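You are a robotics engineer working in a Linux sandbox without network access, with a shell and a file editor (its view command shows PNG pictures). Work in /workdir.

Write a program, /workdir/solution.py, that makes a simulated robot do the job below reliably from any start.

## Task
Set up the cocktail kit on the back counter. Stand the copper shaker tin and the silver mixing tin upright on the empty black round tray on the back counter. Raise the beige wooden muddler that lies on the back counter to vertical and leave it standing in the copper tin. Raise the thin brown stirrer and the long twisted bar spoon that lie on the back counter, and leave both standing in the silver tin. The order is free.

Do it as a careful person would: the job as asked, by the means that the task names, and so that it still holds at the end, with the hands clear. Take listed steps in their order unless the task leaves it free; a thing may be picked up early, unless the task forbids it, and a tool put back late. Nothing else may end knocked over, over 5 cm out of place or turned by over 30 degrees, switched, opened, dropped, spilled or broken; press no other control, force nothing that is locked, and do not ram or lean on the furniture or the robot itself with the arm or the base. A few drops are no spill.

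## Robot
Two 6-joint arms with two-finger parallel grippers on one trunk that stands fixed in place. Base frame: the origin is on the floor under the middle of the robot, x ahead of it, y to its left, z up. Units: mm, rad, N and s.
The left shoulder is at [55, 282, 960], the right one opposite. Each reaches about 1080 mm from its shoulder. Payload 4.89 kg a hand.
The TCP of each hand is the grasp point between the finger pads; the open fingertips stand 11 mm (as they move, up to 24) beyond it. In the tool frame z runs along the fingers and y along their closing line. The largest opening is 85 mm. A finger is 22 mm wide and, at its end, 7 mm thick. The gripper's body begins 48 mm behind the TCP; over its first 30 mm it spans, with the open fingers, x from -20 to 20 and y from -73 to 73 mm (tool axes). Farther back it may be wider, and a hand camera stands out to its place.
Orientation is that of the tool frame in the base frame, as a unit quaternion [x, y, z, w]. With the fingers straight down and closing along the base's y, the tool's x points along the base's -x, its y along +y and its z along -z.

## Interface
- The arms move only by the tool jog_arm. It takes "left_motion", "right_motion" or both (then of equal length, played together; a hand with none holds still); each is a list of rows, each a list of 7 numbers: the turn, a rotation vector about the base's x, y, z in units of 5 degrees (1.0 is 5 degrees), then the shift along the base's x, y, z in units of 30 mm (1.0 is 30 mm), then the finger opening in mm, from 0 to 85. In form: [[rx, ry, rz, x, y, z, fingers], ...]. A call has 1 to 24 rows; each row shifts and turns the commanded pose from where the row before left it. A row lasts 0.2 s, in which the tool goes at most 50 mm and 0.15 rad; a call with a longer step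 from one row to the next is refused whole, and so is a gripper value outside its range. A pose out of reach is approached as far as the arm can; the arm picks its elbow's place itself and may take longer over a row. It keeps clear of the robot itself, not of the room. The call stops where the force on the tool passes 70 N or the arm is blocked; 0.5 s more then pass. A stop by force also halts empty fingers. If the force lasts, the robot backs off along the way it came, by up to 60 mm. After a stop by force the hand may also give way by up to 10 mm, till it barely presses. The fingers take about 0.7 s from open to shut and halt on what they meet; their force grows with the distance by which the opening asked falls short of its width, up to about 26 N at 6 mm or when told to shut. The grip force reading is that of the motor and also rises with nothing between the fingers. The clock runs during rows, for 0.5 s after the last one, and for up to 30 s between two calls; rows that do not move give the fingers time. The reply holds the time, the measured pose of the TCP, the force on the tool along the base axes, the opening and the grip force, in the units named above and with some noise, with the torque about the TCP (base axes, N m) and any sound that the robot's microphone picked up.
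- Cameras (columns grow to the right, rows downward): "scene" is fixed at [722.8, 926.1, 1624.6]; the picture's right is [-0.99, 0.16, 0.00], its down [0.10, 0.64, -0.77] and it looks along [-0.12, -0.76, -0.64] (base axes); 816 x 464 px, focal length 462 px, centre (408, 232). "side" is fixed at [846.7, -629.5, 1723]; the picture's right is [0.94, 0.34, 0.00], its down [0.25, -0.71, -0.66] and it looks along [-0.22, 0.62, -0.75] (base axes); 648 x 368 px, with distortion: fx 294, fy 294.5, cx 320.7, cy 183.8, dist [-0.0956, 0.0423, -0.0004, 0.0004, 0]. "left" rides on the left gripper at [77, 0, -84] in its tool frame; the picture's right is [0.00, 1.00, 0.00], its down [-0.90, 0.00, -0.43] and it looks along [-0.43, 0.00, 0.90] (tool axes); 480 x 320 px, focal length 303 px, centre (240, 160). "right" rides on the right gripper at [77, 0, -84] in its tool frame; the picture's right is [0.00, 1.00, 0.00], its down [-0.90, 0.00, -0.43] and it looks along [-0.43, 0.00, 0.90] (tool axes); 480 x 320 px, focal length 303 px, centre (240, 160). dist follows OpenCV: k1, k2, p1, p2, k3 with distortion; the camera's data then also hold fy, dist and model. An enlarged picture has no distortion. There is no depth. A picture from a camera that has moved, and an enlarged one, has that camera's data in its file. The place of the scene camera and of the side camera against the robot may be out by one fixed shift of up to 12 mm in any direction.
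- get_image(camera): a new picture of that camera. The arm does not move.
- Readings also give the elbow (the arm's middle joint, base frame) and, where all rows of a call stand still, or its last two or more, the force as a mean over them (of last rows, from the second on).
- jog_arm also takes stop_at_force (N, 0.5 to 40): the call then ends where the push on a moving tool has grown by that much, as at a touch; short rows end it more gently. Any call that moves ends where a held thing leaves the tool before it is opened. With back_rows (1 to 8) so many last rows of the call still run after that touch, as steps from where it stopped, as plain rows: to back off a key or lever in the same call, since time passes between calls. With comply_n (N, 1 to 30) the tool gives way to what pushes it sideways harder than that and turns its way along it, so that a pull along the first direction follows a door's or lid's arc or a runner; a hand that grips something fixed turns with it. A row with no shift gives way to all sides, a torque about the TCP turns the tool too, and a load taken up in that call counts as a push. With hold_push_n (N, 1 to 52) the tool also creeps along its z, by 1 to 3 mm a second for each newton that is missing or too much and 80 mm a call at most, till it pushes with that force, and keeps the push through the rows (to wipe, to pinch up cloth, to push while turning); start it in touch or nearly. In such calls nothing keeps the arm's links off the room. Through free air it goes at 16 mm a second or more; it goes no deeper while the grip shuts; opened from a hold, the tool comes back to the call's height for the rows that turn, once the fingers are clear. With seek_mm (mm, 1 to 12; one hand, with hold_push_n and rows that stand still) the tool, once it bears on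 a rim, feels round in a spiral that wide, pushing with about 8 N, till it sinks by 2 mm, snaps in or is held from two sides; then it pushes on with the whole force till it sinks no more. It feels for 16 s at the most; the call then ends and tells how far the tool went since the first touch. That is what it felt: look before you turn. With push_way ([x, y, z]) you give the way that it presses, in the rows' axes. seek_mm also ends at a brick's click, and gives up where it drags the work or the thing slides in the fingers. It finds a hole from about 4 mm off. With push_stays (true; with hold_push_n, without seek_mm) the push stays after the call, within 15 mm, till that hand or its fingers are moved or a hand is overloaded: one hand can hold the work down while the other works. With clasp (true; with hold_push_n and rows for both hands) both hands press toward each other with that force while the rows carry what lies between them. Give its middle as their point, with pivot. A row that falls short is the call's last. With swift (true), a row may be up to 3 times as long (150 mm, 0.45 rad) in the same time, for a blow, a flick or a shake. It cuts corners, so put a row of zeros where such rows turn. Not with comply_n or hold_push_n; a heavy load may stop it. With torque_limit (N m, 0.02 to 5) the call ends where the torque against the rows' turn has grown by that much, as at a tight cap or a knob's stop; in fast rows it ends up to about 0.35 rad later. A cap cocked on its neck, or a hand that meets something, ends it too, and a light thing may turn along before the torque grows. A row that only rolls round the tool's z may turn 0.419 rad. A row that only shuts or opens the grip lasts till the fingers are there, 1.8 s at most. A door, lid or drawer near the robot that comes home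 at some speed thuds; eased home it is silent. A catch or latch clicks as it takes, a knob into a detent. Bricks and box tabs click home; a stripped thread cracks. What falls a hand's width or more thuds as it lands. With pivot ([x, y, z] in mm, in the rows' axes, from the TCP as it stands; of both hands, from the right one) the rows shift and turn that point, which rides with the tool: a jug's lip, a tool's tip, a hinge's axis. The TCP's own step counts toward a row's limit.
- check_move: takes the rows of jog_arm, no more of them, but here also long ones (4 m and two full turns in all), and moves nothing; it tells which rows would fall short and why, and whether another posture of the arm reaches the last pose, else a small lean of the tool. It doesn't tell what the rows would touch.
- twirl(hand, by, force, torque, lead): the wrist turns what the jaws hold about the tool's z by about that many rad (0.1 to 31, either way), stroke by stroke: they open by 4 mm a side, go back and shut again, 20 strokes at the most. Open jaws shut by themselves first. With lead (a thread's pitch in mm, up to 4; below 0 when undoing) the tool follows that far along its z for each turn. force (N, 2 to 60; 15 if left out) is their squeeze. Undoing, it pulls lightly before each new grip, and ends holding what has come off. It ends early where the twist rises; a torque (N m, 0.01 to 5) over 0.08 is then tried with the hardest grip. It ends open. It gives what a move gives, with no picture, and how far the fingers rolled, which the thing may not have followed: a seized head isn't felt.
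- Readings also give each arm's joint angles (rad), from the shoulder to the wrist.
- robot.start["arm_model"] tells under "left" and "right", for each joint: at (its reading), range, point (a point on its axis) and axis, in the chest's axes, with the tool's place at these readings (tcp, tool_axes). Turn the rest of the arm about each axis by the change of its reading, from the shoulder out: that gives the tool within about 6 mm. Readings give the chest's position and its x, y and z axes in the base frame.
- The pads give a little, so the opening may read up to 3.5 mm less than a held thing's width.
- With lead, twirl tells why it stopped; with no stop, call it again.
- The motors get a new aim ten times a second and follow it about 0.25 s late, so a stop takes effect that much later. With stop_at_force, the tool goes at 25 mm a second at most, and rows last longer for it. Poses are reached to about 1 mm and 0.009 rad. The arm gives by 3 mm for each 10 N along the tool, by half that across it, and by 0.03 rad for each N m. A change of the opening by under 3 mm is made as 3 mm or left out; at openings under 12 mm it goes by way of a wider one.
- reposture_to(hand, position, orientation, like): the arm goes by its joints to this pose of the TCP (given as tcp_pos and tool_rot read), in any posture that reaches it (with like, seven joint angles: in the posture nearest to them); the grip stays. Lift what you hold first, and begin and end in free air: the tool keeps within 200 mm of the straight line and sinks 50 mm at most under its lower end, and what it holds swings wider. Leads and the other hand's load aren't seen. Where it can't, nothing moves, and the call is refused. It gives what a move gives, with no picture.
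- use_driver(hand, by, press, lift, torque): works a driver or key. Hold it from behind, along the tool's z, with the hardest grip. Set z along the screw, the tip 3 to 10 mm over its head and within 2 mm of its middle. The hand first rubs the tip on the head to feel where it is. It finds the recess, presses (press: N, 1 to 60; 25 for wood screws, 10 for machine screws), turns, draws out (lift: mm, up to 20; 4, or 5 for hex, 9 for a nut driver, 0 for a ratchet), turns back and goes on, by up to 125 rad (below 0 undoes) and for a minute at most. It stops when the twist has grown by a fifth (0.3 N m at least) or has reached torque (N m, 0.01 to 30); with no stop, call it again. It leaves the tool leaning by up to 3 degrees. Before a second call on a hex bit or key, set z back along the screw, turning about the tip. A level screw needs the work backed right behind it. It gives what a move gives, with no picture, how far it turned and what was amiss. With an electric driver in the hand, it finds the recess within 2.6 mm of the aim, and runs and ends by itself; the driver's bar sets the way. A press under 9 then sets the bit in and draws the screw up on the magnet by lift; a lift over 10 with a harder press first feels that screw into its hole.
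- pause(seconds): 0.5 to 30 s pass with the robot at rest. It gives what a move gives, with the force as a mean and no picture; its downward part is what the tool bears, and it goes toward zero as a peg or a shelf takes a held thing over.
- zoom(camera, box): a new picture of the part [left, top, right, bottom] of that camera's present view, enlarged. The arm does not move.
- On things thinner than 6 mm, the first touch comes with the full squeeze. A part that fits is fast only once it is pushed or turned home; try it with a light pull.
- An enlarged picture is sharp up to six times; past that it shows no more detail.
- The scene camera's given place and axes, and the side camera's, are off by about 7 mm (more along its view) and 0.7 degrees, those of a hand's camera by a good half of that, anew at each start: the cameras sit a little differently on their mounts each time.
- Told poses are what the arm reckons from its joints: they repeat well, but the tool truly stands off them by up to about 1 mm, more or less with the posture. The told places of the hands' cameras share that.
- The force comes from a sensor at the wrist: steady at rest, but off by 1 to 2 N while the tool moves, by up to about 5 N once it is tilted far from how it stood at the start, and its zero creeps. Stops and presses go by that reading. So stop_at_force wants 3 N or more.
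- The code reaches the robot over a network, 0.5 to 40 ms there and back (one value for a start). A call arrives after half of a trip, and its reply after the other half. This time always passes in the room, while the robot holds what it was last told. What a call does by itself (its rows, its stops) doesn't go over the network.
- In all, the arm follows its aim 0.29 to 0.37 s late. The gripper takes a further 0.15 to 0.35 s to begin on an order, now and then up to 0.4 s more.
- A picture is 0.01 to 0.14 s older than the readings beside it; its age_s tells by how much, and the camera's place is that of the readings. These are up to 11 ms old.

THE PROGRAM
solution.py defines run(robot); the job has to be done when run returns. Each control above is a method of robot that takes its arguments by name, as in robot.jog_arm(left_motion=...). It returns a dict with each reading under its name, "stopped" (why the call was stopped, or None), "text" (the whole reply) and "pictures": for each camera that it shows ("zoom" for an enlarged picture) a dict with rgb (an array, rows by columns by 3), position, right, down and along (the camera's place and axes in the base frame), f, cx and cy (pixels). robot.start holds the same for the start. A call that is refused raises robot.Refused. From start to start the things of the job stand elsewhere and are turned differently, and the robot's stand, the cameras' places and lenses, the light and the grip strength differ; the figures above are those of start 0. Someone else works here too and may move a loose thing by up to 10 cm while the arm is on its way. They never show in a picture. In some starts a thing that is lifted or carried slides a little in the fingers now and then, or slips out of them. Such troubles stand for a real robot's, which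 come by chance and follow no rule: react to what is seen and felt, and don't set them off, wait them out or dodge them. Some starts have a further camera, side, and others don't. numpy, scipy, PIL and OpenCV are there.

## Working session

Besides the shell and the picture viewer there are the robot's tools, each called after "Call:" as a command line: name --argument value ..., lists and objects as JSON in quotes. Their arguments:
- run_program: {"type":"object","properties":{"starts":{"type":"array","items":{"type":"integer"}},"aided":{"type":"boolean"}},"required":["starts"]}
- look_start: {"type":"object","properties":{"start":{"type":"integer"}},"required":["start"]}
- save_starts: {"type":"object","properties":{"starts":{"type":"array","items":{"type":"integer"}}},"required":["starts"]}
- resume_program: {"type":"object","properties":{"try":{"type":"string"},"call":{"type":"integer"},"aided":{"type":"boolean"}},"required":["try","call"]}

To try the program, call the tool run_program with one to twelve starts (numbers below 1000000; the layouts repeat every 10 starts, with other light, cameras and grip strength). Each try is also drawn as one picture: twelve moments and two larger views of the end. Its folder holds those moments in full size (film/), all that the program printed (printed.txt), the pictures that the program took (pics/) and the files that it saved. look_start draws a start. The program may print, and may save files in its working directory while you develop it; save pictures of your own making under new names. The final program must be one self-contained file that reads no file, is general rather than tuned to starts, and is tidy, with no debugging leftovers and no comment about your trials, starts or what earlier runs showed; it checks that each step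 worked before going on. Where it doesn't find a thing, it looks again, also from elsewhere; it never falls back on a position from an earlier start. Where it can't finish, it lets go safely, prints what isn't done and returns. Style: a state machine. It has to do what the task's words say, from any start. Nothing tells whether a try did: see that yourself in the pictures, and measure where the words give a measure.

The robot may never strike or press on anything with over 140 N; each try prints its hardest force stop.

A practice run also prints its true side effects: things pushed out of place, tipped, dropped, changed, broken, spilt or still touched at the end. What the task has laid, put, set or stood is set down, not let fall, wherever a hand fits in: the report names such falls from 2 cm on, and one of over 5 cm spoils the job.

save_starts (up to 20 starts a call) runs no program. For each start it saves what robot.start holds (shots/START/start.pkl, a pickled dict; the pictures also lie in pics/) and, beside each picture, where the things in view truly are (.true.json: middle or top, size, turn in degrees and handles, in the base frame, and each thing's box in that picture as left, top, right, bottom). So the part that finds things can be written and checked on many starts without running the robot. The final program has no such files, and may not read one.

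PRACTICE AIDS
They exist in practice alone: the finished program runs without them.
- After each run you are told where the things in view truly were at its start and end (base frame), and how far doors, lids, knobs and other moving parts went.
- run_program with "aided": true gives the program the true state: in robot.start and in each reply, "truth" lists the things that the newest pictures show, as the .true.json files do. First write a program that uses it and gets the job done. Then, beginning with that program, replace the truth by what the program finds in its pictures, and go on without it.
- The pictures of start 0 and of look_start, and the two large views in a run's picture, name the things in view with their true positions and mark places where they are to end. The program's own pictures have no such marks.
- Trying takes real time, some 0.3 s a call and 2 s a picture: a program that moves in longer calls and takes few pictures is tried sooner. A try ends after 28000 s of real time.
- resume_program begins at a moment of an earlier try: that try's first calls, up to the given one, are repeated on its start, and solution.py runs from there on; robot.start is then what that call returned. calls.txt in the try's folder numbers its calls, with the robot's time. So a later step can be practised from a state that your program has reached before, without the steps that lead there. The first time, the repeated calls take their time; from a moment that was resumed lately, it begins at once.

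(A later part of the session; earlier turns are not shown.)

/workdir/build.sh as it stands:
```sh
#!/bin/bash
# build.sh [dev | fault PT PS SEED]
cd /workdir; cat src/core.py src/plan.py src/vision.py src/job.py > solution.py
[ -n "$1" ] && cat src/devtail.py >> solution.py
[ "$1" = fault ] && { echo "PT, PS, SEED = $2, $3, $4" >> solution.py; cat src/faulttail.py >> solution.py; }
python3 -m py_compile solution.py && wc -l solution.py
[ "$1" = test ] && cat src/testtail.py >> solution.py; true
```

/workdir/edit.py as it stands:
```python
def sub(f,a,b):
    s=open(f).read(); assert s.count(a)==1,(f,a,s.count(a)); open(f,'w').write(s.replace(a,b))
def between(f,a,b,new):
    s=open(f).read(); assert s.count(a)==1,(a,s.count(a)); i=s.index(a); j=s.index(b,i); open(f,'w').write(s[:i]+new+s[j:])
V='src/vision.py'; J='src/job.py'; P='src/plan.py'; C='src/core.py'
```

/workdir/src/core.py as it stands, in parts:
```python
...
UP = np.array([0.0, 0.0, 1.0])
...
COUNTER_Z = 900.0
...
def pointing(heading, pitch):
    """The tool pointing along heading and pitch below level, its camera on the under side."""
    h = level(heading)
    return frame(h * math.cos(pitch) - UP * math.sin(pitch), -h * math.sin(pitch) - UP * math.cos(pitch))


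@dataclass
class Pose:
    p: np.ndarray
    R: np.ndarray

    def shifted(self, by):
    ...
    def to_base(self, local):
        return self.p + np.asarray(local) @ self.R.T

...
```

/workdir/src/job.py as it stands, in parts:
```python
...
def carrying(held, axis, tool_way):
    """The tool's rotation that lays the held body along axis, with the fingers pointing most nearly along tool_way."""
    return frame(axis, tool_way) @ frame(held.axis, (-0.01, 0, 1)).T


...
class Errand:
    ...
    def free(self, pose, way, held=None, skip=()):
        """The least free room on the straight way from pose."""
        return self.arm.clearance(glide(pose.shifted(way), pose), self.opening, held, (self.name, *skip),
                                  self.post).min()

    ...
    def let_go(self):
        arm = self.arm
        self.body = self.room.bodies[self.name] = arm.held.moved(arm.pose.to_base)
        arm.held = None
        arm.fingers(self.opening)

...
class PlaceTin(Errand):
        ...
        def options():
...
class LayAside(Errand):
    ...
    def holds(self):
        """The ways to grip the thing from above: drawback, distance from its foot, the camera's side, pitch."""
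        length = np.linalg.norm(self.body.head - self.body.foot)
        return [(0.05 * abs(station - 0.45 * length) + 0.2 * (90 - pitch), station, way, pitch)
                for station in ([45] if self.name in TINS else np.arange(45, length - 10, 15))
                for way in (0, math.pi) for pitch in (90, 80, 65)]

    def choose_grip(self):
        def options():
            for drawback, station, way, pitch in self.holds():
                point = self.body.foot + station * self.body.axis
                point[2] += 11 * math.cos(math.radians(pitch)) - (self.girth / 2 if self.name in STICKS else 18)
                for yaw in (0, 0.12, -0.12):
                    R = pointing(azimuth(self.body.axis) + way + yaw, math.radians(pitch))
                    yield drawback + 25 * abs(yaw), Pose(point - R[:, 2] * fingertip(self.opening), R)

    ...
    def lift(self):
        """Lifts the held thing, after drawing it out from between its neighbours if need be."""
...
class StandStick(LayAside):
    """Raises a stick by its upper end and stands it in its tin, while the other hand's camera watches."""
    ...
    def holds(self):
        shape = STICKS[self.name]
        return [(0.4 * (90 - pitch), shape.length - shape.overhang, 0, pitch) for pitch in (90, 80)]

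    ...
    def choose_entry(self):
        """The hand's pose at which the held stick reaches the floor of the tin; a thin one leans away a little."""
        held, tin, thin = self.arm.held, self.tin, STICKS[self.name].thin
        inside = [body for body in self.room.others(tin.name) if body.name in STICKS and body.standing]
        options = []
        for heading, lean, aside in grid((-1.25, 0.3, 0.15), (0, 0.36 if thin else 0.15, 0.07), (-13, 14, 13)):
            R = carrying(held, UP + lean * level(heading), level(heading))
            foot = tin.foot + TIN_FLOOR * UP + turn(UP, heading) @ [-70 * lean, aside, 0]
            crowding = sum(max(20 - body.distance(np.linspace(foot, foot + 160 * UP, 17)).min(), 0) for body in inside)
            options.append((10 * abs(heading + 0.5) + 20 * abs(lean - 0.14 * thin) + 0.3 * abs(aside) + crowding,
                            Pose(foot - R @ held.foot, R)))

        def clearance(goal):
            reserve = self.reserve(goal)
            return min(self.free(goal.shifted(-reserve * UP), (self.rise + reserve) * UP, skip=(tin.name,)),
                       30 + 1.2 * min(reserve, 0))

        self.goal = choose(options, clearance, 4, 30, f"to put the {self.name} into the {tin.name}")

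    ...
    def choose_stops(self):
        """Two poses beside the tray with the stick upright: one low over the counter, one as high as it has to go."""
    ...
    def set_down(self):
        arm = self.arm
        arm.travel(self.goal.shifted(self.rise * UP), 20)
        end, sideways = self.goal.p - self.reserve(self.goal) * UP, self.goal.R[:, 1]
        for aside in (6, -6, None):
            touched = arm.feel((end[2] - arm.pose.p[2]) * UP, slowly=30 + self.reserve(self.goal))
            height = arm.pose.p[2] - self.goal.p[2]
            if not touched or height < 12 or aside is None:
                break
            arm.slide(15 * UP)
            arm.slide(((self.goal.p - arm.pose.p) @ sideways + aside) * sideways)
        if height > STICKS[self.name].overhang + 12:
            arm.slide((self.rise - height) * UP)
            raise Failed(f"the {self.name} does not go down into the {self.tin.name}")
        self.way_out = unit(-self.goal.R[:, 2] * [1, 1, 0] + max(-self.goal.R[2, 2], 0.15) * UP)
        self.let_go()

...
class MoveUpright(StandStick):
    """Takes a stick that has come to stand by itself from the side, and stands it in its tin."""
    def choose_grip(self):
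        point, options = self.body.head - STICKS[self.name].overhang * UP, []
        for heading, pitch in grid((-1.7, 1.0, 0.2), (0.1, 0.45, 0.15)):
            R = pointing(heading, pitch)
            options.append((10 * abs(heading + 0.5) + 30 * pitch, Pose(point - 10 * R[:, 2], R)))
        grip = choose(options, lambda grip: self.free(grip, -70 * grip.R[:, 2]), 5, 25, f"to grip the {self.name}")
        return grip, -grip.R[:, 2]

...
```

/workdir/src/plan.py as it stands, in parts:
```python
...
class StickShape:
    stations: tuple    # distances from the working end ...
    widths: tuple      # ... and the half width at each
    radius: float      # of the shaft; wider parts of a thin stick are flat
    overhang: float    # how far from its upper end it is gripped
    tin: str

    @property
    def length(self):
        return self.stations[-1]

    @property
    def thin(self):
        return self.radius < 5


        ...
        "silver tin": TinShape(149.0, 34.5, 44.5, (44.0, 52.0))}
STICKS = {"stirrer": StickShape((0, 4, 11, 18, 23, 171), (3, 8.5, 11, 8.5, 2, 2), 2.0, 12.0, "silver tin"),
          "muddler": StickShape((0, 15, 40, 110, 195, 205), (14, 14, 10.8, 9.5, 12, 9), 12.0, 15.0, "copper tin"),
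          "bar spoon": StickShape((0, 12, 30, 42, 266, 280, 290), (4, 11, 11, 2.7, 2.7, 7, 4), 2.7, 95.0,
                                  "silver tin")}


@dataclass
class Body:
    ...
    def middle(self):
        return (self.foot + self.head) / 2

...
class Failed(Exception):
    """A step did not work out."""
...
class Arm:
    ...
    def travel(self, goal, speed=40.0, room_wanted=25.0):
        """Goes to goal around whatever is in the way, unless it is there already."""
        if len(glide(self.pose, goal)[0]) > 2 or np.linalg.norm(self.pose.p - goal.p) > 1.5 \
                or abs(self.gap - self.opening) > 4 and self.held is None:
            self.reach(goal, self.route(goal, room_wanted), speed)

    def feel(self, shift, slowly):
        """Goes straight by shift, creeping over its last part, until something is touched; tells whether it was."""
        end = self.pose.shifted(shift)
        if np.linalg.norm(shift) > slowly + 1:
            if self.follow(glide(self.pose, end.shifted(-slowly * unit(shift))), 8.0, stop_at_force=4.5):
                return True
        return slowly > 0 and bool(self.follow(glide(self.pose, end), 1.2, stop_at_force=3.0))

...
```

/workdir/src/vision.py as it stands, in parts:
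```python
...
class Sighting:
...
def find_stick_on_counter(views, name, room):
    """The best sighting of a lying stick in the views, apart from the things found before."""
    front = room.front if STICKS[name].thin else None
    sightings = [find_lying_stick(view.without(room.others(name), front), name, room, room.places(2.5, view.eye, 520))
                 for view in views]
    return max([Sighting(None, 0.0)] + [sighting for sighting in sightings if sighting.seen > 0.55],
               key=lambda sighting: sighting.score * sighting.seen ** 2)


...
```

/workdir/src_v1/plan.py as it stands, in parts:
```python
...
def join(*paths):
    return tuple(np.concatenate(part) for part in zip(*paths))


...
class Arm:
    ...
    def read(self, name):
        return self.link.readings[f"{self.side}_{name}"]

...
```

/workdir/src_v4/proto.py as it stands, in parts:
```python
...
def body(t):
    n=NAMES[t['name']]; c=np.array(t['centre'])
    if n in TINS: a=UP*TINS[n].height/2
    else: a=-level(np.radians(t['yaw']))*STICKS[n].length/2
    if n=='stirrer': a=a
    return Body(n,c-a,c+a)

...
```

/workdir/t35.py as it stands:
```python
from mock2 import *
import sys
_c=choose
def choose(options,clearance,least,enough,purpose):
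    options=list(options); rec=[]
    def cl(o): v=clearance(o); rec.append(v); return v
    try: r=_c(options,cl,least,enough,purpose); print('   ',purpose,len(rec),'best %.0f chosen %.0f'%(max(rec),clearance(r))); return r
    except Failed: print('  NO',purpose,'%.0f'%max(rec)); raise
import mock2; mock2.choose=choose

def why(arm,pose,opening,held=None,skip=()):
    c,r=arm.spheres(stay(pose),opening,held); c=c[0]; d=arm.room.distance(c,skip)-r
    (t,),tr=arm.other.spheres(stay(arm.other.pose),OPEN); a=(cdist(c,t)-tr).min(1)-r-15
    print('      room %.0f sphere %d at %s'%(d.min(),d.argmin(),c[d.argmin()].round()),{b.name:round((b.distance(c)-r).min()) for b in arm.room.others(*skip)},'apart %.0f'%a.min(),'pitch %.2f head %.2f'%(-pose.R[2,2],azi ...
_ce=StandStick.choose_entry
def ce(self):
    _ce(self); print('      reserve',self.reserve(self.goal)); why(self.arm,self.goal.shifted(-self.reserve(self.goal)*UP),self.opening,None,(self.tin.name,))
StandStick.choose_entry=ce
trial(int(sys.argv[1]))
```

```bash
cd /workdir && (python3 mock2.py 0 1 2 3 4 > /tmp/m1 2>&1 & python3 mock2.py 5 6 7 8 9 > /tmp/m2 2>&1; wait); cat /tmp/m1 /tmp/m2 | grep -v "set up"; (for k in "onend 0 20" "stick 0 40"; do python3 fuzz.py $k; done > /tmp/f1 2>&1 & for k in "movedstick 0 30" "fallen 0 30"; do python3 fuzz.py $k; done > /tmp/f2 2>&1; wait); cut -c1-200 /tmp/f1 /tmp/f2
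```

```text
   start 0: clock 195 calls 89 pics 32 worst 3 real 10 cop@0 sil@0 sti@1 mud@0 bar@-0
   start 1: clock 197 calls 89 pics 32 worst 3 real 7 cop@0 sil@0 sti@1 mud@0 bar@0
   start 2: clock 195 calls 90 pics 32 worst 3 real 7 cop@0 sil@-0 sti@1 mud@0 bar@0
   start 3: clock 191 calls 89 pics 33 worst 3 real 9 cop@0 sil@-0 sti@10 mud@0 bar@0
   start 4: clock 197 calls 91 pics 32 worst 3 real 8 cop@0 sil@0 sti@1 mud@0 bar@0
   start 5: clock 198 calls 91 pics 33 worst 3 real 10 cop@0 sil@0 sti@1 mud@0 bar@-0
   start 6: clock 189 calls 88 pics 32 worst 3 real 8 cop@-0 sil@0 sti@8 mud@0 bar@0
   start 7: clock 193 calls 89 pics 33 worst 3 real 9 cop@0 sil@0 sti@10 mud@0 bar@0
   start 8: clock 198 calls 92 pics 33 worst 2 real 9 cop@-0 sil@0 sti@1 mud@-0 bar@-0
   start 9: clock 192 calls 89 pics 32 worst 3 real 8 cop@-0 sil@0 sti@1 mud@0 bar@0
1 mud depth 230 y -108 fromtray [ 94. 243.] yaw 0.00 | APPROACH: the right arm has no room at [ 651. -466. 1308.] 2 The cocktail kit is set up. worst 8 mud@0 bar@0
11 mud depth 140 y 62 fromtray [  4. 413.] yaw 0.00 | APPROACH: the right arm has no room at [ 651. -466. 1308.] 2 The cocktail kit is set up. worst 8 mud@-0 bar@0
onend failed 0 of 20
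7 mud depth 290 y 337 fromtray [125. 607.] yaw 1.41 |  1 Not done: muddler. worst 31 bar@0
8 sti depth 316 y -56 fromtray [151. 214.] yaw -1.33 |  1 Not done: stirrer. worst 6 mud@-0 bar@0
22 mud depth 88 y -181 fromtray [-55.  16.] yaw -2.18 |  1 Not done: muddler. worst 31 bar@0
28 bar depth 306 y 128 fromtray [141. 398.] yaw -1.35 |  1 Not done: bar spoon. worst 99
stick failed 4 of 40
movedstick failed 0 of 30
6 cop depth 122 y 92 fromtray [-43. 362.] yaw 0.77 | CARRY: there is no room to lay the copper tin down 2 The cocktail kit is set up. worst 3 cop@0 cop@-0 sil@0 sti@8 mud@0 bar@0
10 sil depth 168 y -175 fromtray [44. 24.] yaw -1.96 | CARRY: there is no room to lay the silver tin down 2 The cocktail kit is set up. worst 2 sil@0 sil@-0 sti@1 mud@-0 bar@-0
28 sil depth 278 y 0 fromtray [113. 270.] yaw -1.35 |  1 Not done: silver tin, stirrer, bar spoon. worst 6 mud@-0
fallen failed 1 of 30
```

```bash
cd /workdir && cat src/testtail.py src/faulttail.py
```

```text
# ---- SKILL TEST (practice only)
def _errand(j, e):
    j.errand = e; state = State.APPROACH
    while state not in (State.CHOOSE, State.SURVEY):
        try: state = getattr(j, state.name.lower())()
        except Failed as f:
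            print('   ', state.name, f); state = State.RECOVER
    return state is State.CHOOSE
def run(robot):
    rng = np.random.default_rng(int(robot.start['pictures']['left']['rgb'].sum()))
    j = Job(robot); j.orient(); j.survey()
    try:
        res = []
        for name in ('muddler', 'bar spoon', 'stirrer'):
            class Far(LayAside):
                def free_places(self): return grid((self.room.front + 270, self.room.front + 199, -10), (500, 100, -40))
                def carry(self): self.lift(); self.choose_goal(self.free_places(), (1.6, -1.6, 1.8, -1.4))
            try:
                if j.room.bodies[name].middle[0] < j.room.front + 190 and not _errand(j, Far(j.left, name)): j.survey()
                was = j.room.bodies[name].middle; ok = _errand(j, RakeOut(j.left, name)); ok = ok and (j.room.bodies[name].middle - was).round()[:2]
            except (Failed, KeyError) as f: ok = str(f)[:30]
            res.append(f'{name[:3]}:{ok}')
            if ok is False: j.survey()
        print(*res)
        name = 'copper tin' if rng.random() < 0.5 else 'silver tin'
        if name == 'silver tin': _errand(j, PlaceTin(j.right, 'copper tin'))
        class Tip(PlaceTin):
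            def carry(self):
                arm = self.arm; arm.slide(30 * UP, 10); self.way_out = UP; self.look_at_held(); held = arm.held; S = TINS[self.name]; opts = []
                for d, y, h, r in grid((90, 211, 40), (-80, 401, 40), (-3.4, -1.2, 0.35), (-1, 2)):
                    ax = unit(level(h) + S.taper * UP); R = carrying(held, ax, -UP + r * np.cross(ax, UP))
                    foot = np.array([self.room.front + d, y, COUNTER_Z + S.foot]) - level(h) * S.height / 2
                    opts.append((rng.random(), Pose(foot - R @ held.foot, R)))
                self.goal = choose(opts, lambda g: min(self.free(g, 60 * UP, held, ('counter',)), 3 * self.free(g, 0 * UP)), 12, 15, 'tip')
                arm.travel(self.goal.shifted(50 * UP), 20, room_wanted=15)
            def set_down(self):
                self.arm.feel(self.goal.p - 15 * UP - self.arm.pose.p, slowly=35); self.way_out = unit(self.arm.pose.R @ self.arm.held.axis + 0.1 * UP); self.let_go()
            def check(self): self.withdraw()
        try: print('tip', name, _errand(j, Tip(j.right, name)))
        except Failed as f: print('tip', f)
        j.set_down_well.discard(name); j.survey()
        for arm in (j.left, j.right):
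            if name in j.room.bodies and not j.room.bodies[name].standing:
                try: print('layaside', arm.side, _errand(j, LayAside(arm, name))); break
                except Failed as f: print('layaside', f)
        j.survey()
        for _ in range(4):
            if j.is_done(name) or j.choose() is not State.APPROACH: break
            e = j.errand; ok = _errand(j, e); print(type(e).__name__, e.name, e.arm.side, ok)
            if not ok: j.survey()
        j.finish()
    finally: pickle.dump(_DATA, open('data.pkl', 'wb'))

# ---- FAULT INJECTION (practice only)
_F = dict(rng=None, left={}, errand=None)
_P = {"copper tin": PT, "silver tin": PT, "stirrer": PS, "muddler": PS, "bar spoon": PS}
_jog2 = Link.jog
def jog(self, side, rows, **o):
    j, state = _JOB
    if _F['rng'] is None:
        _F['rng'] = np.random.default_rng(int(self.robot.start['pictures']['left']['rgb'].sum()) + SEED)
        _F['left'] = {n: int(_F['rng'].integers(4, 30 if n in TINS else 46)) if _F['rng'].random() < p else None for n, p in _P.items()}
        _log('faults', _F['left'])
    e = j and j.errand
    if e and state == 'CARRY' and side == e.arm.side and e.arm.holding and _F['left'][e.name] is not None:
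        k = _F['left'][e.name]
        if k >= len(rows):
            _F['left'][e.name] -= len(rows)
        else:
            _F['left'][e.name] = None
            gap = e.arm.gap
            if k: _jog2(self, side, rows[:k], **o)
            _log('INJECT drop', e.name)
            _jog2(self, side, [[0.0] * 6 + [gap + 14]] * 4)
            _jog2(self, side, [[0.0] * 6 + [0.0]] * 3)
            return 'dropped'
    return _jog2(self, side, rows, **o)
Link.jog = jog
```

```bash
cd /workdir && cp src/testtail.py src/testtail_old.py && cat > src/testtail.py <<'E'

# ---- SKILL TEST (practice only): the muddler is first stood on the counter
_carry = StandStick.carry
_ONCE = []
def carry(self):
    if self.name != 'muddler' or _ONCE: return _carry(self)
    _ONCE.append(1)
    arm = self.arm; self.lift(); self.choose_entry(); low = self.choose_stops()[0]
    R = carrying(arm.held, UP, low.R[:, 2]); foot = low.to_base(arm.held.foot)
    arm.travel(Pose(foot - R @ arm.held.foot, R), 30)
    arm.feel((COUNTER_Z - 6 - foot[2]) * UP, slowly=20)
    self.way_out = UP; self.let_go()
    raise Failed('TEST stood the muddler')
StandStick.carry = carry
E
./build.sh test
```

```text
1775 solution.py
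```

Call:
run_program --starts '[45,37,51,46,22,28,19,20]' --aided true

```text
start 45: the program ran to its end; ended at 310 s after 149 calls; force stops 0; side effects: none; picture: runs/017_start45/film.png
truly, at the start (base frame, mm): copper shaker tin middle [589.0, 55.0, 985.0], turned -156.0 degrees; medium round tray middle [715.0, -220.0, 913.0], turned -90.0 degrees; mixing tin middle [731.0, 114.0, 975.0], turned -37.0 degrees; muddler middle [623.0, 236.0, 913.0], turned -6.0 degrees; drink stirrer middle [778.0, 302.0, 902.0], turned 84.0 degrees; bar spoon middle [685.0, 434.0, 904.0], turned -178.0 degrees
truly, at the end (base frame, mm): copper shaker tin middle [667.0, -270.0, 990.0], turned -157.0 degrees; medium round tray middle [715.0, -220.0, 913.0], turned -90.0 degrees; mixing tin middle [758.0, -166.0, 980.0], turned -63.0 degrees; muddler middle [668.0, -267.0, 1011.0], turned -33.0 degrees; drink stirrer middle [766.0, -188.0, 992.0], turned 89.0 degrees; bar spoon middle [783.0, -186.0, 1040.0], turned 137.0 degrees; water glass middle [716.0, -534.0, 1053.0], turned -129.0 degrees; water glass middle [657.0, -584.0, 1053.0], turned -93.0 degrees
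CARRY: TEST stood the muddler
The cocktail kit is set up.

start 37: the program ran to its end; ended at 343 s after 160 calls; force stops 0; side effects: none; picture: runs/017_start37/film.png
truly, at the start (base frame, mm): copper shaker tin middle [598.0, -17.0, 985.0], turned -165.0 degrees; medium round tray middle [665.0, -270.0, 913.0], turned -90.0 degrees; mixing tin middle [753.0, 18.0, 975.0], turned -143.0 degrees; muddler middle [560.0, 244.0, 914.0], turned 73.0 degrees; drink stirrer middle [754.0, 214.0, 902.0], turned -92.0 degrees; bar spoon middle [660.0, 300.0, 904.0], turned -90.0 degrees
truly, at the end (base frame, mm): copper shaker tin middle [618.0, -319.0, 990.0], turned -168.0 degrees; medium round tray middle [665.0, -270.0, 913.0], turned -90.0 degrees; mixing tin middle [706.0, -215.0, 980.0], turned -139.0 degrees; muddler middle [618.0, -317.0, 1011.0], turned -33.0 degrees; drink stirrer middle [719.0, -212.0, 988.0], turned 145.0 degrees; bar spoon middle [729.0, -240.0, 1041.0], turned 144.0 degrees; water glass middle [666.0, -584.0, 1053.0], turned -129.0 degrees
CARRY: TEST stood the muddler
CARRY: the muddler slipped out of the fingers
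The cocktail kit is set up.

start 51: the program ran to its end; ended at 401 s after 175 calls; force stops 0; side effects: none; picture: runs/017_start51/film.png
truly, at the start (base frame, mm): copper shaker tin middle [567.0, 70.0, 985.0], turned -124.0 degrees; medium round tray middle [636.0, -351.0, 913.0], turned 3.0 degrees; mixing tin middle [704.0, 16.0, 975.0], turned 77.0 degrees; muddler middle [581.0, 267.0, 914.0], turned -94.0 degrees; drink stirrer middle [721.0, 320.0, 902.0], turned 84.0 degrees; bar spoon middle [660.0, 250.0, 904.0], turned -90.0 degrees
truly, at the end (base frame, mm): copper shaker tin middle [591.0, -403.0, 990.0], turned 111.0 degrees; medium round tray middle [636.0, -351.0, 913.0], turned 3.0 degrees; mixing tin middle [678.0, -299.0, 980.0], turned 76.0 degrees; muddler middle [593.0, -398.0, 1011.0], turned -33.0 degrees; drink stirrer middle [696.0, -311.0, 991.0], turned 116.0 degrees; bar spoon middle [707.0, -313.0, 1040.0], turned 152.0 degrees
CARRY: TEST stood the muddler
APPROACH: the right arm has no room at [ 652. -466. 1308.]
The cocktail kit is set up.

start 46: the program ran to its end; ended at 334 s after 163 calls; force stops 0; side effects: none; picture: runs/017_start46/film.png
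truly, at the start (base frame, mm): copper shaker tin middle [616.0, -8.0, 985.0], turned 100.0 degrees; medium round tray middle [715.0, -270.0, 913.0], turned -90.0 degrees; mixing tin middle [762.0, -24.0, 975.0], turned -15.0 degrees; muddler middle [603.0, 158.0, 914.0], turned -120.0 degrees; drink stirrer middle [766.0, 161.0, 902.0], turned 154.0 degrees; bar spoon middle [694.0, 460.0, 904.0], turned 80.0 degrees
truly, at the end (base frame, mm): copper shaker tin middle [667.0, -321.0, 990.0], turned 107.0 degrees; medium round tray middle [715.0, -270.0, 913.0], turned -90.0 degrees; mixing tin middle [755.0, -217.0, 980.0], turned -14.0 degrees; muddler middle [667.0, -318.0, 1011.0], turned 164.0 degrees; drink stirrer middle [766.0, -213.0, 989.0], turned 153.0 degrees; bar spoon middle [779.0, -238.0, 1040.0], turned 148.0 degrees; water glass middle [716.0, -584.0, 1053.0], turned -129.0 degrees
APPROACH: the copper tin has been moved
CARRY: TEST stood the muddler
The cocktail kit is set up.

start 22: the program ran to its end; ended at 340 s after 152 calls; force stops 0; side effects: none; picture: runs/017_start22/film.png
truly, at the start (base frame, mm): copper shaker tin middle [631.0, 52.0, 985.0], turned 164.0 degrees; medium round tray middle [693.0, -197.0, 913.0], turned 94.0 degrees; mixing tin middle [811.0, 114.0, 975.0], turned 167.0 degrees; muddler middle [597.0, 396.0, 914.0], turned 94.0 degrees; drink stirrer middle [799.0, 312.0, 902.0], turned 81.0 degrees; bar spoon middle [710.0, 300.0, 904.0], turned -90.0 degrees
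truly, at the end (base frame, mm): copper shaker tin middle [643.0, -251.0, 990.0], turned 163.0 degrees; medium round tray middle [693.0, -197.0, 913.0], turned 94.0 degrees; mixing tin middle [734.0, -147.0, 980.0], turned 165.0 degrees; muddler middle [644.0, -247.0, 1011.0], turned -33.0 degrees; drink stirrer middle [738.0, -155.0, 987.0], turned 157.0 degrees; bar spoon middle [765.0, -158.0, 1041.0], turned 146.0 degrees; water glass middle [716.0, -584.0, 1053.0], turned -129.0 degrees
CARRY: TEST stood the muddler
SET_DOWN: the bar spoon slipped out of the fingers
The cocktail kit is set up.

start 28: the program ran to its end; ended at 522 s after 228 calls; force stops 0; side effects: muddler on the floor; picture: runs/017_start28/film.png
truly, at the start (base frame, mm): copper shaker tin middle [638.0, 62.0, 985.0], turned -21.0 degrees; medium round tray middle [715.0, -270.0, 913.0], turned -90.0 degrees; mixing tin middle [808.0, -4.0, 975.0], turned -109.0 degrees; muddler middle [629.0, 212.0, 914.0], turned 143.0 degrees; drink stirrer middle [750.0, 329.0, 902.0], turned 4.0 degrees; bar spoon middle [677.0, 507.0, 904.0], turned -136.0 degrees
truly, at the end (base frame, mm): copper shaker tin middle [665.0, -321.0, 990.0], turned -23.0 degrees; medium round tray middle [715.0, -270.0, 913.0], turned -90.0 degrees; mixing tin middle [757.0, -217.0, 980.0], turned -105.0 degrees; muddler middle [369.0, 86.0, 12.0], turned 133.0 degrees; drink stirrer middle [770.0, -211.0, 988.0], turned 155.0 degrees; bar spoon middle [789.0, -226.0, 1040.0], turned 168.0 degrees; water glass middle [716.0, -584.0, 1053.0], turned -129.0 degrees
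CARRY: TEST stood the muddler
CARRY: the muddler slipped out of the fingers
APPROACH: the muddler is not seen where it should be
APPROACH: the muddler has been moved
APPROACH: the muddler is not seen where it should be
APPROACH: the muddler is not seen where it should be
Not done: muddler.

start 19: the program ran to its end; ended at 594 s after 288 calls; force stops 0; side effects: none; picture: runs/017_start19/film.png
truly, at the start (base frame, mm): copper shaker tin middle [615.0, -31.0, 985.0], turned 98.0 degrees; medium round tray middle [665.0, -270.0, 913.0], turned -90.0 degrees; mixing tin middle [747.0, 10.0, 975.0], turned -73.0 degrees; muddler middle [545.0, 355.0, 914.0], turned 69.0 degrees; drink stirrer middle [600.0, 150.0, 902.0], turned -162.0 degrees; bar spoon middle [659.0, 432.0, 904.0], turned -93.0 degrees
truly, at the end (base frame, mm): copper shaker tin middle [615.0, -319.0, 990.0], turned -36.0 degrees; medium round tray middle [665.0, -270.0, 913.0], turned -90.0 degrees; mixing tin middle [702.0, -215.0, 980.0], turned -67.0 degrees; muddler middle [616.0, -319.0, 1011.0], turned -33.0 degrees; drink stirrer middle [703.0, -225.0, 987.0], turned 147.0 degrees; bar spoon middle [728.0, -234.0, 1040.0], turned 138.0 degrees; water glass middle [666.0, -584.0, 1053.0], turned -129.0 degrees
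CARRY: the copper tin has slid in the fingers
APPROACH: the copper tin is not seen where it should be
CARRY: the stirrer slipped out of the fingers
CARRY: the stirrer slipped out of the fingers
Left out: the left arm did not get to [ 713.  -36. 1018.]: stopped in row 3 (left hand): the held thing left the tool; the commanded pose is now the measured one
CARRY: TEST stood the muddler
CARRY: the bar spoon slipped out of the fingers
The cocktail kit is set up.

start 20: the program ran to its end; ended at 307 s after 145 calls; force stops 0; side effects: none; picture: runs/017_start20/film.png
truly, at the start (base frame, mm): copper shaker tin middle [686.0, 96.0, 985.0], turned -62.0 degrees; medium round tray middle [724.0, -199.0, 913.0], turned 91.0 degrees; mixing tin middle [831.0, 54.0, 975.0], turned -70.0 degrees; muddler middle [704.0, 299.0, 914.0], turned 74.0 degrees; drink stirrer middle [853.0, 281.0, 902.0], turned 70.0 degrees; bar spoon middle [624.0, 421.0, 904.0], turned -96.0 degrees
truly, at the end (base frame, mm): copper shaker tin middle [681.0, -250.0, 990.0], turned -62.0 degrees; medium round tray middle [724.0, -199.0, 913.0], turned 91.0 degrees; mixing tin middle [768.0, -147.0, 980.0], turned -112.0 degrees; muddler middle [679.0, -249.0, 1011.0], turned -33.0 degrees; drink stirrer middle [771.0, -157.0, 987.0], turned 151.0 degrees; bar spoon middle [798.0, -160.0, 1040.0], turned 147.0 degrees; water glass middle [766.0, -534.0, 1053.0], turned -129.0 degrees; water glass middle [707.0, -584.0, 1053.0], turned -93.0 degrees
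CARRY: TEST stood the muddler
The cocktail kit is set up.
```

```bash
cd /workdir
awk '/TEST stood/{f=1} f' runs/017_start28/log.txt | grep -v -E "find_lying|find_stick_in|find_standing|find_tray| bar | sti " | cut -c1-140 | head -120
```

```text
FAILED TEST stood the muddler
== RECOVER ('StandStick', 'muddler', 'left')
  164.1 l 9  [686.1, 28.2, 1180.6] F [1.2, -0.5, -0.3] gap 49.9   
== SURVEY None
  167.6 l 14  [526.7, 460.4, 1240.8] F [0.0, -0.9, -0.1] gap 84.8   
  171.8 r 14  [526.5, -259.8, 1240.1] F [-0.5, -0.9, -0.7] gap 85.2   
  pic 24 left
  pic 25 right
  174.6 l 10  [527.2, 169.4, 1239.7] F [0.2, -0.2, -0.4] gap 84.8   
  pic 26 left
  177.3 l 10  [527.5, 460.1, 1239.8] F [0.1, -1.3, -0.1] gap 84.8   
  179.5 r 8  [526.7, -20.2, 1239.8] F [-0.3, -0.5, -0.7] gap 85.2   
  pic 27 right
== CHOOSE None
== APPROACH ('MoveUpright', 'muddler', 'left')
  186.5 r 15  [637.5, -489.5, 1328.8] F [1.1, -0.5, -0.1] gap 85.2   
  189.7 l 13  [624.9, 59.9, 1098.1] F [0.7, -0.5, -0.2] gap 49.9   
== GRASP ('MoveUpright', 'muddler', 'left')
  193.2 l 9 feel [686.4, 26.7, 1091.0] F [0.9, -0.2, -0.1] gap 49.9   
  195.0 l 3  [686.3, 26.9, 1091.0] F [0.4, -0.1, -0.1] gap 22.1   
== CARRY ('MoveUpright', 'muddler', 'left')
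  196.7 l 5  [686.6, 26.6, 1135.6] F [1.0, -1.1, -1.7] gap 22.1   
  197.5 l 1  [705.0, 17.7, 1141.3] F [1.3, -1.1, -0.9] gap 22.1   
  199.8 l 8  [704.4, 17.9, 1319.5] F [1.5, -1.1, -0.9] gap 22.1   
  201.3 l 14  [690.0, -88.0, 1321.4] F [1.0, 0.2, 0.5] gap 0.0 stopped in row 5 (left hand): the held thing left the tool; the commanded pos
FAILED the muddler slipped out of the fingers
== RECOVER ('MoveUpright', 'muddler', 'left')
  203.8 l 9  [611.8, -45.3, 1330.6] F [1.2, -1.4, -0.1] gap 0.0   
== SURVEY None
  207.6 l 16  [525.6, 459.5, 1239.9] F [0.3, -0.8, -0.8] gap 85.2   
  211.8 r 14  [526.8, -259.9, 1239.7] F [0.1, -0.5, -0.6] gap 85.2   
  pic 28 left
  pic 29 right
  214.6 l 10  [526.7, 169.9, 1239.7] F [0.2, 0.2, -0.2] gap 85.2   
  pic 30 left
  217.2 l 10  [526.8, 460.7, 1239.5] F [-0.4, -0.7, 0.1] gap 85.2   
  219.5 r 8  [526.4, -19.5, 1240.1] F [-0.3, -0.5, -0.9] gap 85.2   
  pic 31 right
      find_stick_on_counter 0.43/1.0 mud [551, -403, 912]->[545, -198, 912] 0.8s
== CHOOSE None
== APPROACH ('StandStick', 'muddler', 'left')
  227.6 r 15  [637.4, -490.5, 1328.2] F [1.3, -1.0, -0.2] gap 85.2   
  232.2 l 20  [544.7, -213.1, 1010.7] F [-0.6, 0.0, -0.5] gap 85.2   
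  pic 32 left
FAILED the muddler is not seen where it should be
== RECOVER ('StandStick', 'muddler', 'left')
  234.8 l 9  [544.7, -212.4, 1101.0] F [-0.1, 0.3, -1.1] gap 85.2   
== SURVEY None
  239.4 l 20  [526.5, 460.6, 1239.9] F [-0.5, -1.5, -0.8] gap 85.2   
  243.7 r 14  [527.2, -260.0, 1240.0] F [-0.4, -0.7, -0.6] gap 85.2   
  pic 33 left
  pic 34 right
  246.4 l 10  [526.9, 170.2, 1239.9] F [0.0, 0.0, 0.0] gap 85.2   
  pic 35 left
  249.1 l 10  [526.9, 459.9, 1240.0] F [-0.1, -0.4, -0.3] gap 85.2   
  251.6 r 9  [526.1, -19.3, 1239.8] F [-0.3, -0.7, -0.8] gap 85.2   
  pic 36 right
      find_stick_on_counter 0.37/1.0 mud [546, -198, 912]->[550, -403, 912] 0.7s
  258.2 r 10  [617.5, -300.7, 1240.1] F [0.0, -0.3, -0.9] gap 85.2   
  pic 37 right
  260.5 r 8  [527.8, -259.8, 1239.8] F [-0.4, -0.8, -1.3] gap 85.2   
  263.9 l 13  [617.2, 60.5, 1239.4] F [-0.3, -0.2, 0.0] gap 85.2   
  pic 38 left
      find_stick_on_counter 0.37/1.0 mud [545, -199, 912]->[550, -404, 912] 1.1s
  272.4 l 9  [617.4, 330.2, 1241.1] F [-0.2, -0.8, -0.3] gap 85.2   
  pic 39 left
  275.1 l 10  [576.4, 640.0, 1239.7] F [0.2, -0.4, -0.4] gap 85.2   
  pic 40 left
      find_stick_on_counter 0.44/0.9 mud [552, -130, 912]->[545, -335, 912] 1.4s
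== CHOOSE None
== APPROACH ('StandStick', 'muddler', 'left')
  288.1 r 14  [637.2, -488.8, 1327.9] F [0.4, -1.1, 0.0] gap 85.2   
  291.7 l 14  [560.1, 141.0, 1121.2] F [-0.7, -0.1, -0.3] gap 85.2   
  294.9 l 13  [544.0, -317.6, 1012.4] F [-1.1, -0.4, -0.1] gap 85.2   
  pic 41 left
      find_again mud [548, -133, 912]->[534, -338, 912]
  296.6 l 5  [535.2, -319.8, 962.1] F [-0.7, -0.3, 0.0] gap 50.4   
  pic 42 left
      find_again mud [549, -114, 912]->[539, -319, 912]
FAILED the muddler has been moved
== RECOVER ('StandStick', 'muddler', 'left')
  299.1 l 9  [535.3, -319.6, 1052.1] F [-0.3, 0.0, -1.0] gap 50.4   
== SURVEY None
  304.4 l 23  [527.3, 459.5, 1240.0] F [-0.7, 0.0, -0.6] gap 85.2   
  308.7 r 14  [527.1, -260.7, 1240.2] F [-0.4, -0.2, -0.4] gap 85.2   
  pic 43 left
  pic 44 right
  311.4 l 10  [527.0, 169.4, 1239.8] F [-0.1, 0.5, -0.6] gap 85.2   
  pic 45 left
  314.1 l 10  [527.1, 460.0, 1239.8] F [0.1, -0.5, -0.8] gap 85.2   
  316.6 r 9  [527.0, -19.4, 1239.7] F [-0.3, -0.8, -0.7] gap 85.2   
  pic 46 right
      find_stick_on_counter 0.47/1.0 mud [551, -407, 912]->[545, -202, 912] 0.7s
== CHOOSE None
== APPROACH ('StandStick', 'muddler', 'left')
  324.6 r 15  [636.8, -490.2, 1328.1] F [1.0, -1.0, -0.2] gap 85.2   
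  329.3 l 20  [545.1, -216.5, 1011.1] F [-0.3, 0.6, -0.5] gap 85.2   
  pic 47 left
FAILED the muddler is not seen where it should be
== RECOVER ('StandStick', 'muddler', 'left')
  331.8 l 9  [545.0, -216.4, 1100.9] F [-0.4, 0.8, -0.3] gap 85.2   
== SURVEY None
  336.4 l 20  [527.3, 460.8, 1239.7] F [-0.1, -0.9, -0.1] gap 85.2   
  340.7 r 14  [527.2, -260.1, 1240.2] F [-0.4, -0.4, -0.4] gap 85.2   
  pic 48 left
  pic 49 right
  343.4 l 10  [527.3, 169.5, 1240.1] F [-0.4, 0.2, -0.2] gap 85.2   
  pic 50 left
  346.1 l 10  [526.9, 460.5, 1240.1] F [0.2, -0.3, -0.1] gap 85.2   
  348.6 r 9  [527.2, -19.4, 1240.4] F [-0.6, -0.8, -0.9] gap 85.2   
  pic 51 right
      find_stick_on_counter 0.40/1.0 mud [550, -405, 912]->[544, -200, 912] 0.8s
  355.7 r 10  [616.9, -300.4, 1239.8] F [-0.1, -0.5, -0.3] gap 85.2   
  pic 52 right
  358.0 r 8  [527.2, -259.9, 1240.1] F [-0.5, -0.6, -1.0] gap 85.2   
  361.4 l 13  [617.5, 59.7, 1239.9] F [-0.6, 0.5, 0.5] gap 85.2   
  pic 53 left
      find_stick_on_counter 0.39/1.0 mud [551, -405, 912]->[544, -200, 912] 1.0s
  369.5 l 9  [616.0, 330.6, 1240.1] F [-0.4, -0.4, -0.6] gap 85.2   
  pic 54 left
```

```bash
cd /workdir && cat > st.py <<'E'
import sys,re,glob,collections
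tot=collections.Counter(); ev=collections.defaultdict(list); touch=collections.defaultdict(list)
for r in sorted(glob.glob('runs/008_*')+glob.glob('runs/01[0267]_*')+[x for a in sys.argv[1:] for x in glob.glob(f'runs/{a}_*')]):
    try: L=open(r+'/log.txt').read().split('\n')
    except: continue
    cur=None
    for l in L:
        if l.startswith('=='):
            st=l.split()[1]
            if st=='CARRY' and ('StandStick' in l or 'MoveUp' in l): cur=dict(n=l.split("'")[3],k=0,t0=last_t,foot=None); tot[cur['n']]+=1
            elif st=='CHECK' and cur and cur['foot'] is not None: touch[cur['n']].append('%d%s'%(cur['foot']-(cur['hz']-cur['z'])-908,'*' if cur['st'] else '')); cur=None
            elif st not in('SET_DOWN',): cur=None
            phase=st
        m=re.match(r'\s+([\d.]+) ([lr]) (\d+) (feel)? ?\[([-\d., ]+)\].*gap ([\d.]+)(.*)',l)
        if m:
            last_t=float(m[1])
            if cur and m[2]=='l':
                cur['k']+=1; cur['z']=float(m[5].split(',')[2]); cur['p']=m[5]
                if m[4]: cur['st']='force' in m[7]
        m=re.search(r'find_held_stick.*\[([-\d, ]+)\]->',l)
        if m and cur: cur['foot']=float(m[1].split(',')[2]); cur['hz']=cur['z']
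        if 'FAILED' in l and 'slipped' in l and cur: ev[cur['n']].append(f"{r[5:8]}/{r.split('start')[1]}:{phase[0]}{cur['k']}@{last_t-cur['t0']:.0f}s,z{cur['z']:.0f}")
for n in tot: print(n,tot[n],'grips',len(ev[n]),'slips:',' '.join(ev[n])); print('    release heights',' '.join(touch[n]))
E
python3 st.py
```

```text
stirrer 61 grips 7 slips: 010/21:C1@2s,z964 012/33:C1@2s,z970 012/42:C2@5s,z1026 016/53:C2@8s,z1107 016/53:C2@5s,z1049 016/54:C3@9s,z1269 017/19:C3@8s,z1271
    release heights -1 0 6 0 -3 7 6 0 0 1* 2* 0 7 -1 0 10 8 -1 -2 0 0 0 7 0* 4* 10 8 1 0 -1 1* 7 7 0 7 10 0 0 0 0* 0 1 0 -1 11 0 0* 0 0 5 0 2 9*
muddler 66 grips 6 slips: 008/17:C2@7s,z1307 016/45:C4@13s,z1320 016/46:C2@6s,z1127 016/51:C3@10s,z1320 017/28:C4@6s,z1321 017/37:C3@5s,z1290
    release heights -1 2* 3* 1* 3* -1* 0* -5 5* 5* 1* 3* 1* 4* 1* 5* -1 3* 0* 0* 3* -2* 3* 0 4* 2* 2* 0* 4* 0* 1* 3* 9 13 2* 3* 0* 3* 7* 2* 1* 2* 0 2* 0* 1* 0* 0* 0* 6* 6*
bar spoon 66 grips 15 slips: 008/14:C1@2s,z964 008/14:C1@2s,z964 008/19:C1@2s,z963 010/21:C1@2s,z964 010/22:C2@7s,z1146 010/27:C1@2s,z964 010/31:C2@4s,z1026 012/37:C1@2s,z968 012/38:C1@1s,z969 012/42:C2@4s,z1034 016/51:C1@2s,z969 016/51:C2@3s,z989 016/53:C2@7s,z1146 017/19:C2@4s,z1015 017/22:S8@29s,z1101
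    release heights -3* 0* -2* 5* -3* -4* -2* -3* -3* 2* 0* -4* -4* -3* 3* -1* -1* -5* 0* -1* -2* 0* -3* -1* -2* 0* 0* 3* 1* -2* -3* 4* 0* -2* 5* -3* -2* -1* 0* 0* -3* -1* 0* -3* -1* -3* -2* 0* 1* 0*
```

```bash
cd /workdir
python3 - <<'E'
from edit import *
sub(C,"    overhang: float    # how far from its upper end it is gripped\n","    holds: tuple       # the hand's pitch in degrees and its distance from the upper end, the securest first\n")
between(C,'STICKS = {"stirrer"','\n\n\n@dataclass\nclass Body','''STICKS = {"stirrer": StickShape((0, 4, 11, 18, 23, 171), (3, 8.5, 11, 8.5, 2, 2), 2.0,
                                ((90, 18), (80, 12)), "silver tin"),
          "muddler": StickShape((0, 15, 40, 110, 195, 205), (14, 14, 10.8, 9.5, 12, 9), 12.0,
                                ((105, 36), (90, 24), (80, 15)), "copper tin"),
          "bar spoon": StickShape((0, 12, 30, 42, 266, 280, 290), (4, 11, 11, 2.7, 2.7, 7, 4), 2.7,
                                  ((90, 95), (80, 95)), "silver tin")}''')
sub(J,"point[2] += 11 * math.cos(math.radians(pitch))","point[2] += 11 * abs(math.cos(math.radians(pitch)))")
sub(J,"return [(0.4 * (90 - pitch), shape.length - shape.overhang, 0, pitch) for pitch in (90, 80)]",
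      "return [(4 * rank, shape.length - overhang, 0, pitch) for rank, (pitch, overhang) in enumerate(shape.holds)]")
sub(J,"if height > STICKS[self.name].overhang + 12:","if height > self.gripped.head @ self.gripped.axis + 12:")
sub(J,"0.36 if thin else 0.15","0.36 if thin else 0.22")
between(J,"        point, options = self.body.head - STICKS","        grip = choose(options, lambda grip: self.free(grip, -70",'''        options = []
        for drawback, station, _, pitch in self.holds():
            for heading in np.arange(-1.7, 1.0, 0.2):
                R = pointing(heading, math.radians(pitch - 90))
                options.append((drawback + 10 * abs(heading + 0.5),
                                Pose(self.body.foot + station * UP - 10 * R[:, 2], R)))
''')
sub(V,'''    return max([Sighting(None, 0.0)] + [sighting for sighting in sightings if sighting.seen > 0.55],
               key=lambda sighting: sighting.score * sighting.seen ** 2)''','''    sightings = [sighting for sighting in sightings if sighting.seen > 0.55 and sighting.body.middle[0] > room.front + 8]
    return max(sightings, key=lambda sighting: sighting.score * sighting.seen ** 2, default=Sighting(None, 0.0))''')
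E
for k in 0 1 2 3 4 5 6 7 8 9; do python3 t35.py $k | grep -A1 -E "put the (mud|sti)|^   start|NO" | grep -E "reserve|^   start|NO" | uniq | tr '\n' ' ' | tr -s ' '; echo; done; python3 t35.py 1 | grep -A2 "put the mud"
```

```text
 reserve -1.0 reserve 3.0 start 0: clock 195 calls 89 pics 32 worst 3 real 10 cop@0 sil@0 sti@1 mud@0 bar@-0 
 reserve -1.0 reserve 3.0 start 1: clock 197 calls 89 pics 32 worst 3 real 7 cop@0 sil@0 sti@1 mud@0 bar@0 
 NO to grip the silver tin 1 reserve -1.0 reserve 3.0 start 2: clock 195 calls 90 pics 32 worst 3 real 8 cop@0 sil@-0 sti@1 mud@0 bar@0 
 reserve -8.0 reserve -10.0 reserve 3.0 start 3: clock 191 calls 89 pics 33 worst 3 real 10 cop@0 sil@-0 sti@10 mud@0 bar@0 
 reserve -1.0 reserve 3.0 start 4: clock 197 calls 91 pics 32 worst 3 real 9 cop@0 sil@0 sti@1 mud@0 bar@0 
 reserve -1.0 reserve 3.0 reserve 0.0 start 5: clock 198 calls 91 pics 33 worst 3 real 8 cop@0 sil@0 sti@1 mud@0 bar@-0 
 reserve -8.0 reserve 3.0 start 6: clock 189 calls 88 pics 32 worst 3 real 6 cop@-0 sil@0 sti@8 mud@0 bar@0 
 reserve -8.0 reserve -10.0 reserve 3.0 start 7: clock 193 calls 89 pics 33 worst 3 real 7 cop@0 sil@0 sti@10 mud@0 bar@0 
 reserve -1.0 reserve 3.0 start 8: clock 198 calls 92 pics 33 worst 2 real 7 cop@-0 sil@0 sti@1 mud@-0 bar@-0 
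 reserve -1.0 reserve 3.0 start 9: clock 192 calls 89 pics 32 worst 3 real 6 cop@-0 sil@0 sti@1 mud@0 bar@0 
    to put the muddler into the copper tin 7 best 30 chosen 30
      reserve 3.0
      room 32 sphere 8 at [ 502. -170. 1012.] {'bar spoon': 249, 'silver tin': 60, 'stirrer': 96} apart 94 pitch 0.07 head -0.65
--
    to put the muddler into the copper tin 7 best 30 chosen 30
      reserve 3.0
      room 32 sphere 8 at [ 502. -170. 1012.] {'bar spoon': 249, 'silver tin': 60, 'stirrer': 96} apart 94 pitch 0.07 head -0.65Traceback (most recent call last):
  File "<stdin>", line 2, in <module>
  File "/workdir/edit.py", line 2, in sub
    s=open(f).read(); assert s.count(a)==1,(f,a,s.count(a)); open(f,'w').write(s.replace(a,b))
                             ^^^^^^^^^^^^^
AssertionError: ('src/core.py', '    overhang: float    # how far from its upper end it is gripped\n', 0)
```

```bash
cd /workdir && grep -n -A22 "^class StickShape" src/core.py | cat -A | cut -c1-110 | head -10; grep -n "overhang" src/*.py mock2.py fuzz.py | cut -c1-150
```

```text
src/job.py:408:        return [(0.4 * (90 - pitch), shape.length - shape.overhang, 0, pitch) for pitch in (90, 80)]
src/job.py:492:        if height > STICKS[self.name].overhang + 12:
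src/job.py:516:        point, options = self.body.head - STICKS[self.name].overhang * UP, []
src/plan.py:25:    overhang: float    # how far from its upper end it is gripped
```

```bash
cd /workdir && python3 - <<'E'
from edit import *
sub(P,"    overhang: float    # how far from its upper end it is gripped\n","    holds: tuple       # the hand's pitch in degrees and its distance from the upper end, the securest first\n")
between(P,'STICKS = {"stirrer"','\n\n\n@dataclass\nclass Body','''STICKS = {"stirrer": StickShape((0, 4, 11, 18, 23, 171), (3, 8.5, 11, 8.5, 2, 2), 2.0,
                                ((90, 18), (80, 12)), "silver tin"),
          "muddler": StickShape((0, 15, 40, 110, 195, 205), (14, 14, 10.8, 9.5, 12, 9), 12.0,
                                ((105, 36), (90, 24), (80, 15)), "copper tin"),
          "bar spoon": StickShape((0, 12, 30, 42, 266, 280, 290), (4, 11, 11, 2.7, 2.7, 7, 4), 2.7,
                                  ((90, 95), (80, 95)), "silver tin")}''')
sub(J,"point[2] += 11 * math.cos(math.radians(pitch))","point[2] += 11 * abs(math.cos(math.radians(pitch)))")
sub(J,"return [(0.4 * (90 - pitch), shape.length - shape.overhang, 0, pitch) for pitch in (90, 80)]",
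      "return [(4 * rank, shape.length - overhang, 0, pitch) for rank, (pitch, overhang) in enumerate(shape.holds)]")
sub(J,"if height > STICKS[self.name].overhang + 12:","if height > self.gripped.head @ self.gripped.axis + 12:")
sub(J,"0.36 if thin else 0.15","0.36 if thin else 0.22")
between(J,"        point, options = self.body.head - STICKS","        grip = choose(options, lambda grip: self.free(grip, -70",'''        options = []
        for drawback, station, _, pitch in self.holds():
            for heading in np.arange(-1.7, 1.0, 0.2):
                R = pointing(heading, math.radians(pitch - 90))
                options.append((drawback + 10 * abs(heading + 0.5),
                                Pose(self.body.foot + station * UP - 10 * R[:, 2], R)))
''')
sub(V,'''    return max([Sighting(None, 0.0)] + [sighting for sighting in sightings if sighting.seen > 0.55],
               key=lambda sighting: sighting.score * sighting.seen ** 2)''','''    sightings = [sighting for sighting in sightings if sighting.seen > 0.55 and sighting.body.middle[0] > room.front + 8]
    return max(sightings, key=lambda sighting: sighting.score * sighting.seen ** 2, default=Sighting(None, 0.0))''')
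E
for k in 0 1 2 3 4 5 6 7 8 9; do python3 t35.py $k | grep -A2 -E "put the (mud|sti)|^   start|NO" | grep -E "reserve|^   start|NO|pitch" | sed -E 's/room (-?[0-9]+).*pitch/r\1 p/' | awk '!s[$0]++' | tr '\n' ' ' | tr -s ' '; echo; done
```

```text
 reserve -3.0 r31 p 0.33 head -0.50 reserve -2.0 r56 p 0.45 head -0.50 start 0: clock 194 calls 87 pics 32 worst 3 real 7 cop@0 sil@0 sti@3 mud@2 bar@-0 
 reserve -3.0 r31 p 0.33 head -0.50 reserve -6.0 r59 p 0.33 head -0.65 start 1: clock 195 calls 87 pics 32 worst 3 real 6 cop@0 sil@0 sti@3 mud@6 bar@0 
 NO to grip the silver tin 1 reserve -3.0 r31 p 0.33 head -0.50 reserve -2.0 r56 p 0.45 head -0.50 start 2: clock 192 calls 88 pics 32 worst 3 real 7 cop@0 sil@-0 sti@3 mud@2 bar@0 
 reserve -8.0 r32 p 0.16 head -0.50 reserve -10.0 r34 p 0.16 head -0.50 reserve -2.0 r56 p 0.45 head -0.50 start 3: clock 191 calls 88 pics 33 worst 3 real 7 cop@0 sil@-0 sti@10 mud@2 bar@0 
 reserve -3.0 r31 p 0.33 head -0.50 reserve -2.0 r56 p 0.45 head -0.50 start 4: clock 195 calls 88 pics 32 worst 3 real 6 cop@0 sil@0 sti@3 mud@2 bar@-0 
 reserve -3.0 r31 p 0.33 head -0.50 reserve -4.0 r58 p 0.39 head -0.50 reserve -8.0 start 5: clock 193 calls 89 pics 33 worst 3 real 9 cop@0 sil@0 sti@3 mud@8 bar@0 
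 reserve -8.0 r32 p 0.16 head -0.50 reserve -4.0 r59 p 0.39 head -0.50 start 6: clock 188 calls 87 pics 32 worst 3 real 7 cop@-0 sil@0 sti@8 mud@4 bar@0 
 reserve -8.0 r32 p 0.16 head -0.50 reserve -10.0 reserve -2.0 r56 p 0.45 head -0.50 start 7: clock 192 calls 88 pics 33 worst 3 real 9 cop@0 sil@0 sti@10 mud@2 bar@0 
 reserve -3.0 r31 p 0.33 head -0.50 reserve -5.0 r34 p 0.33 head -0.50 reserve -4.0 r59 p 0.39 head -0.50 start 8: clock 196 calls 90 pics 33 worst 3 real 11 cop@-0 sil@0 sti@5 mud@4 bar@0 
 reserve -3.0 r31 p 0.33 head -0.50 reserve -2.0 r56 p 0.45 head -0.50 start 9: clock 190 calls 87 pics 32 worst 3 real 9 cop@-0 sil@0 sti@3 mud@2 bar@0 
```

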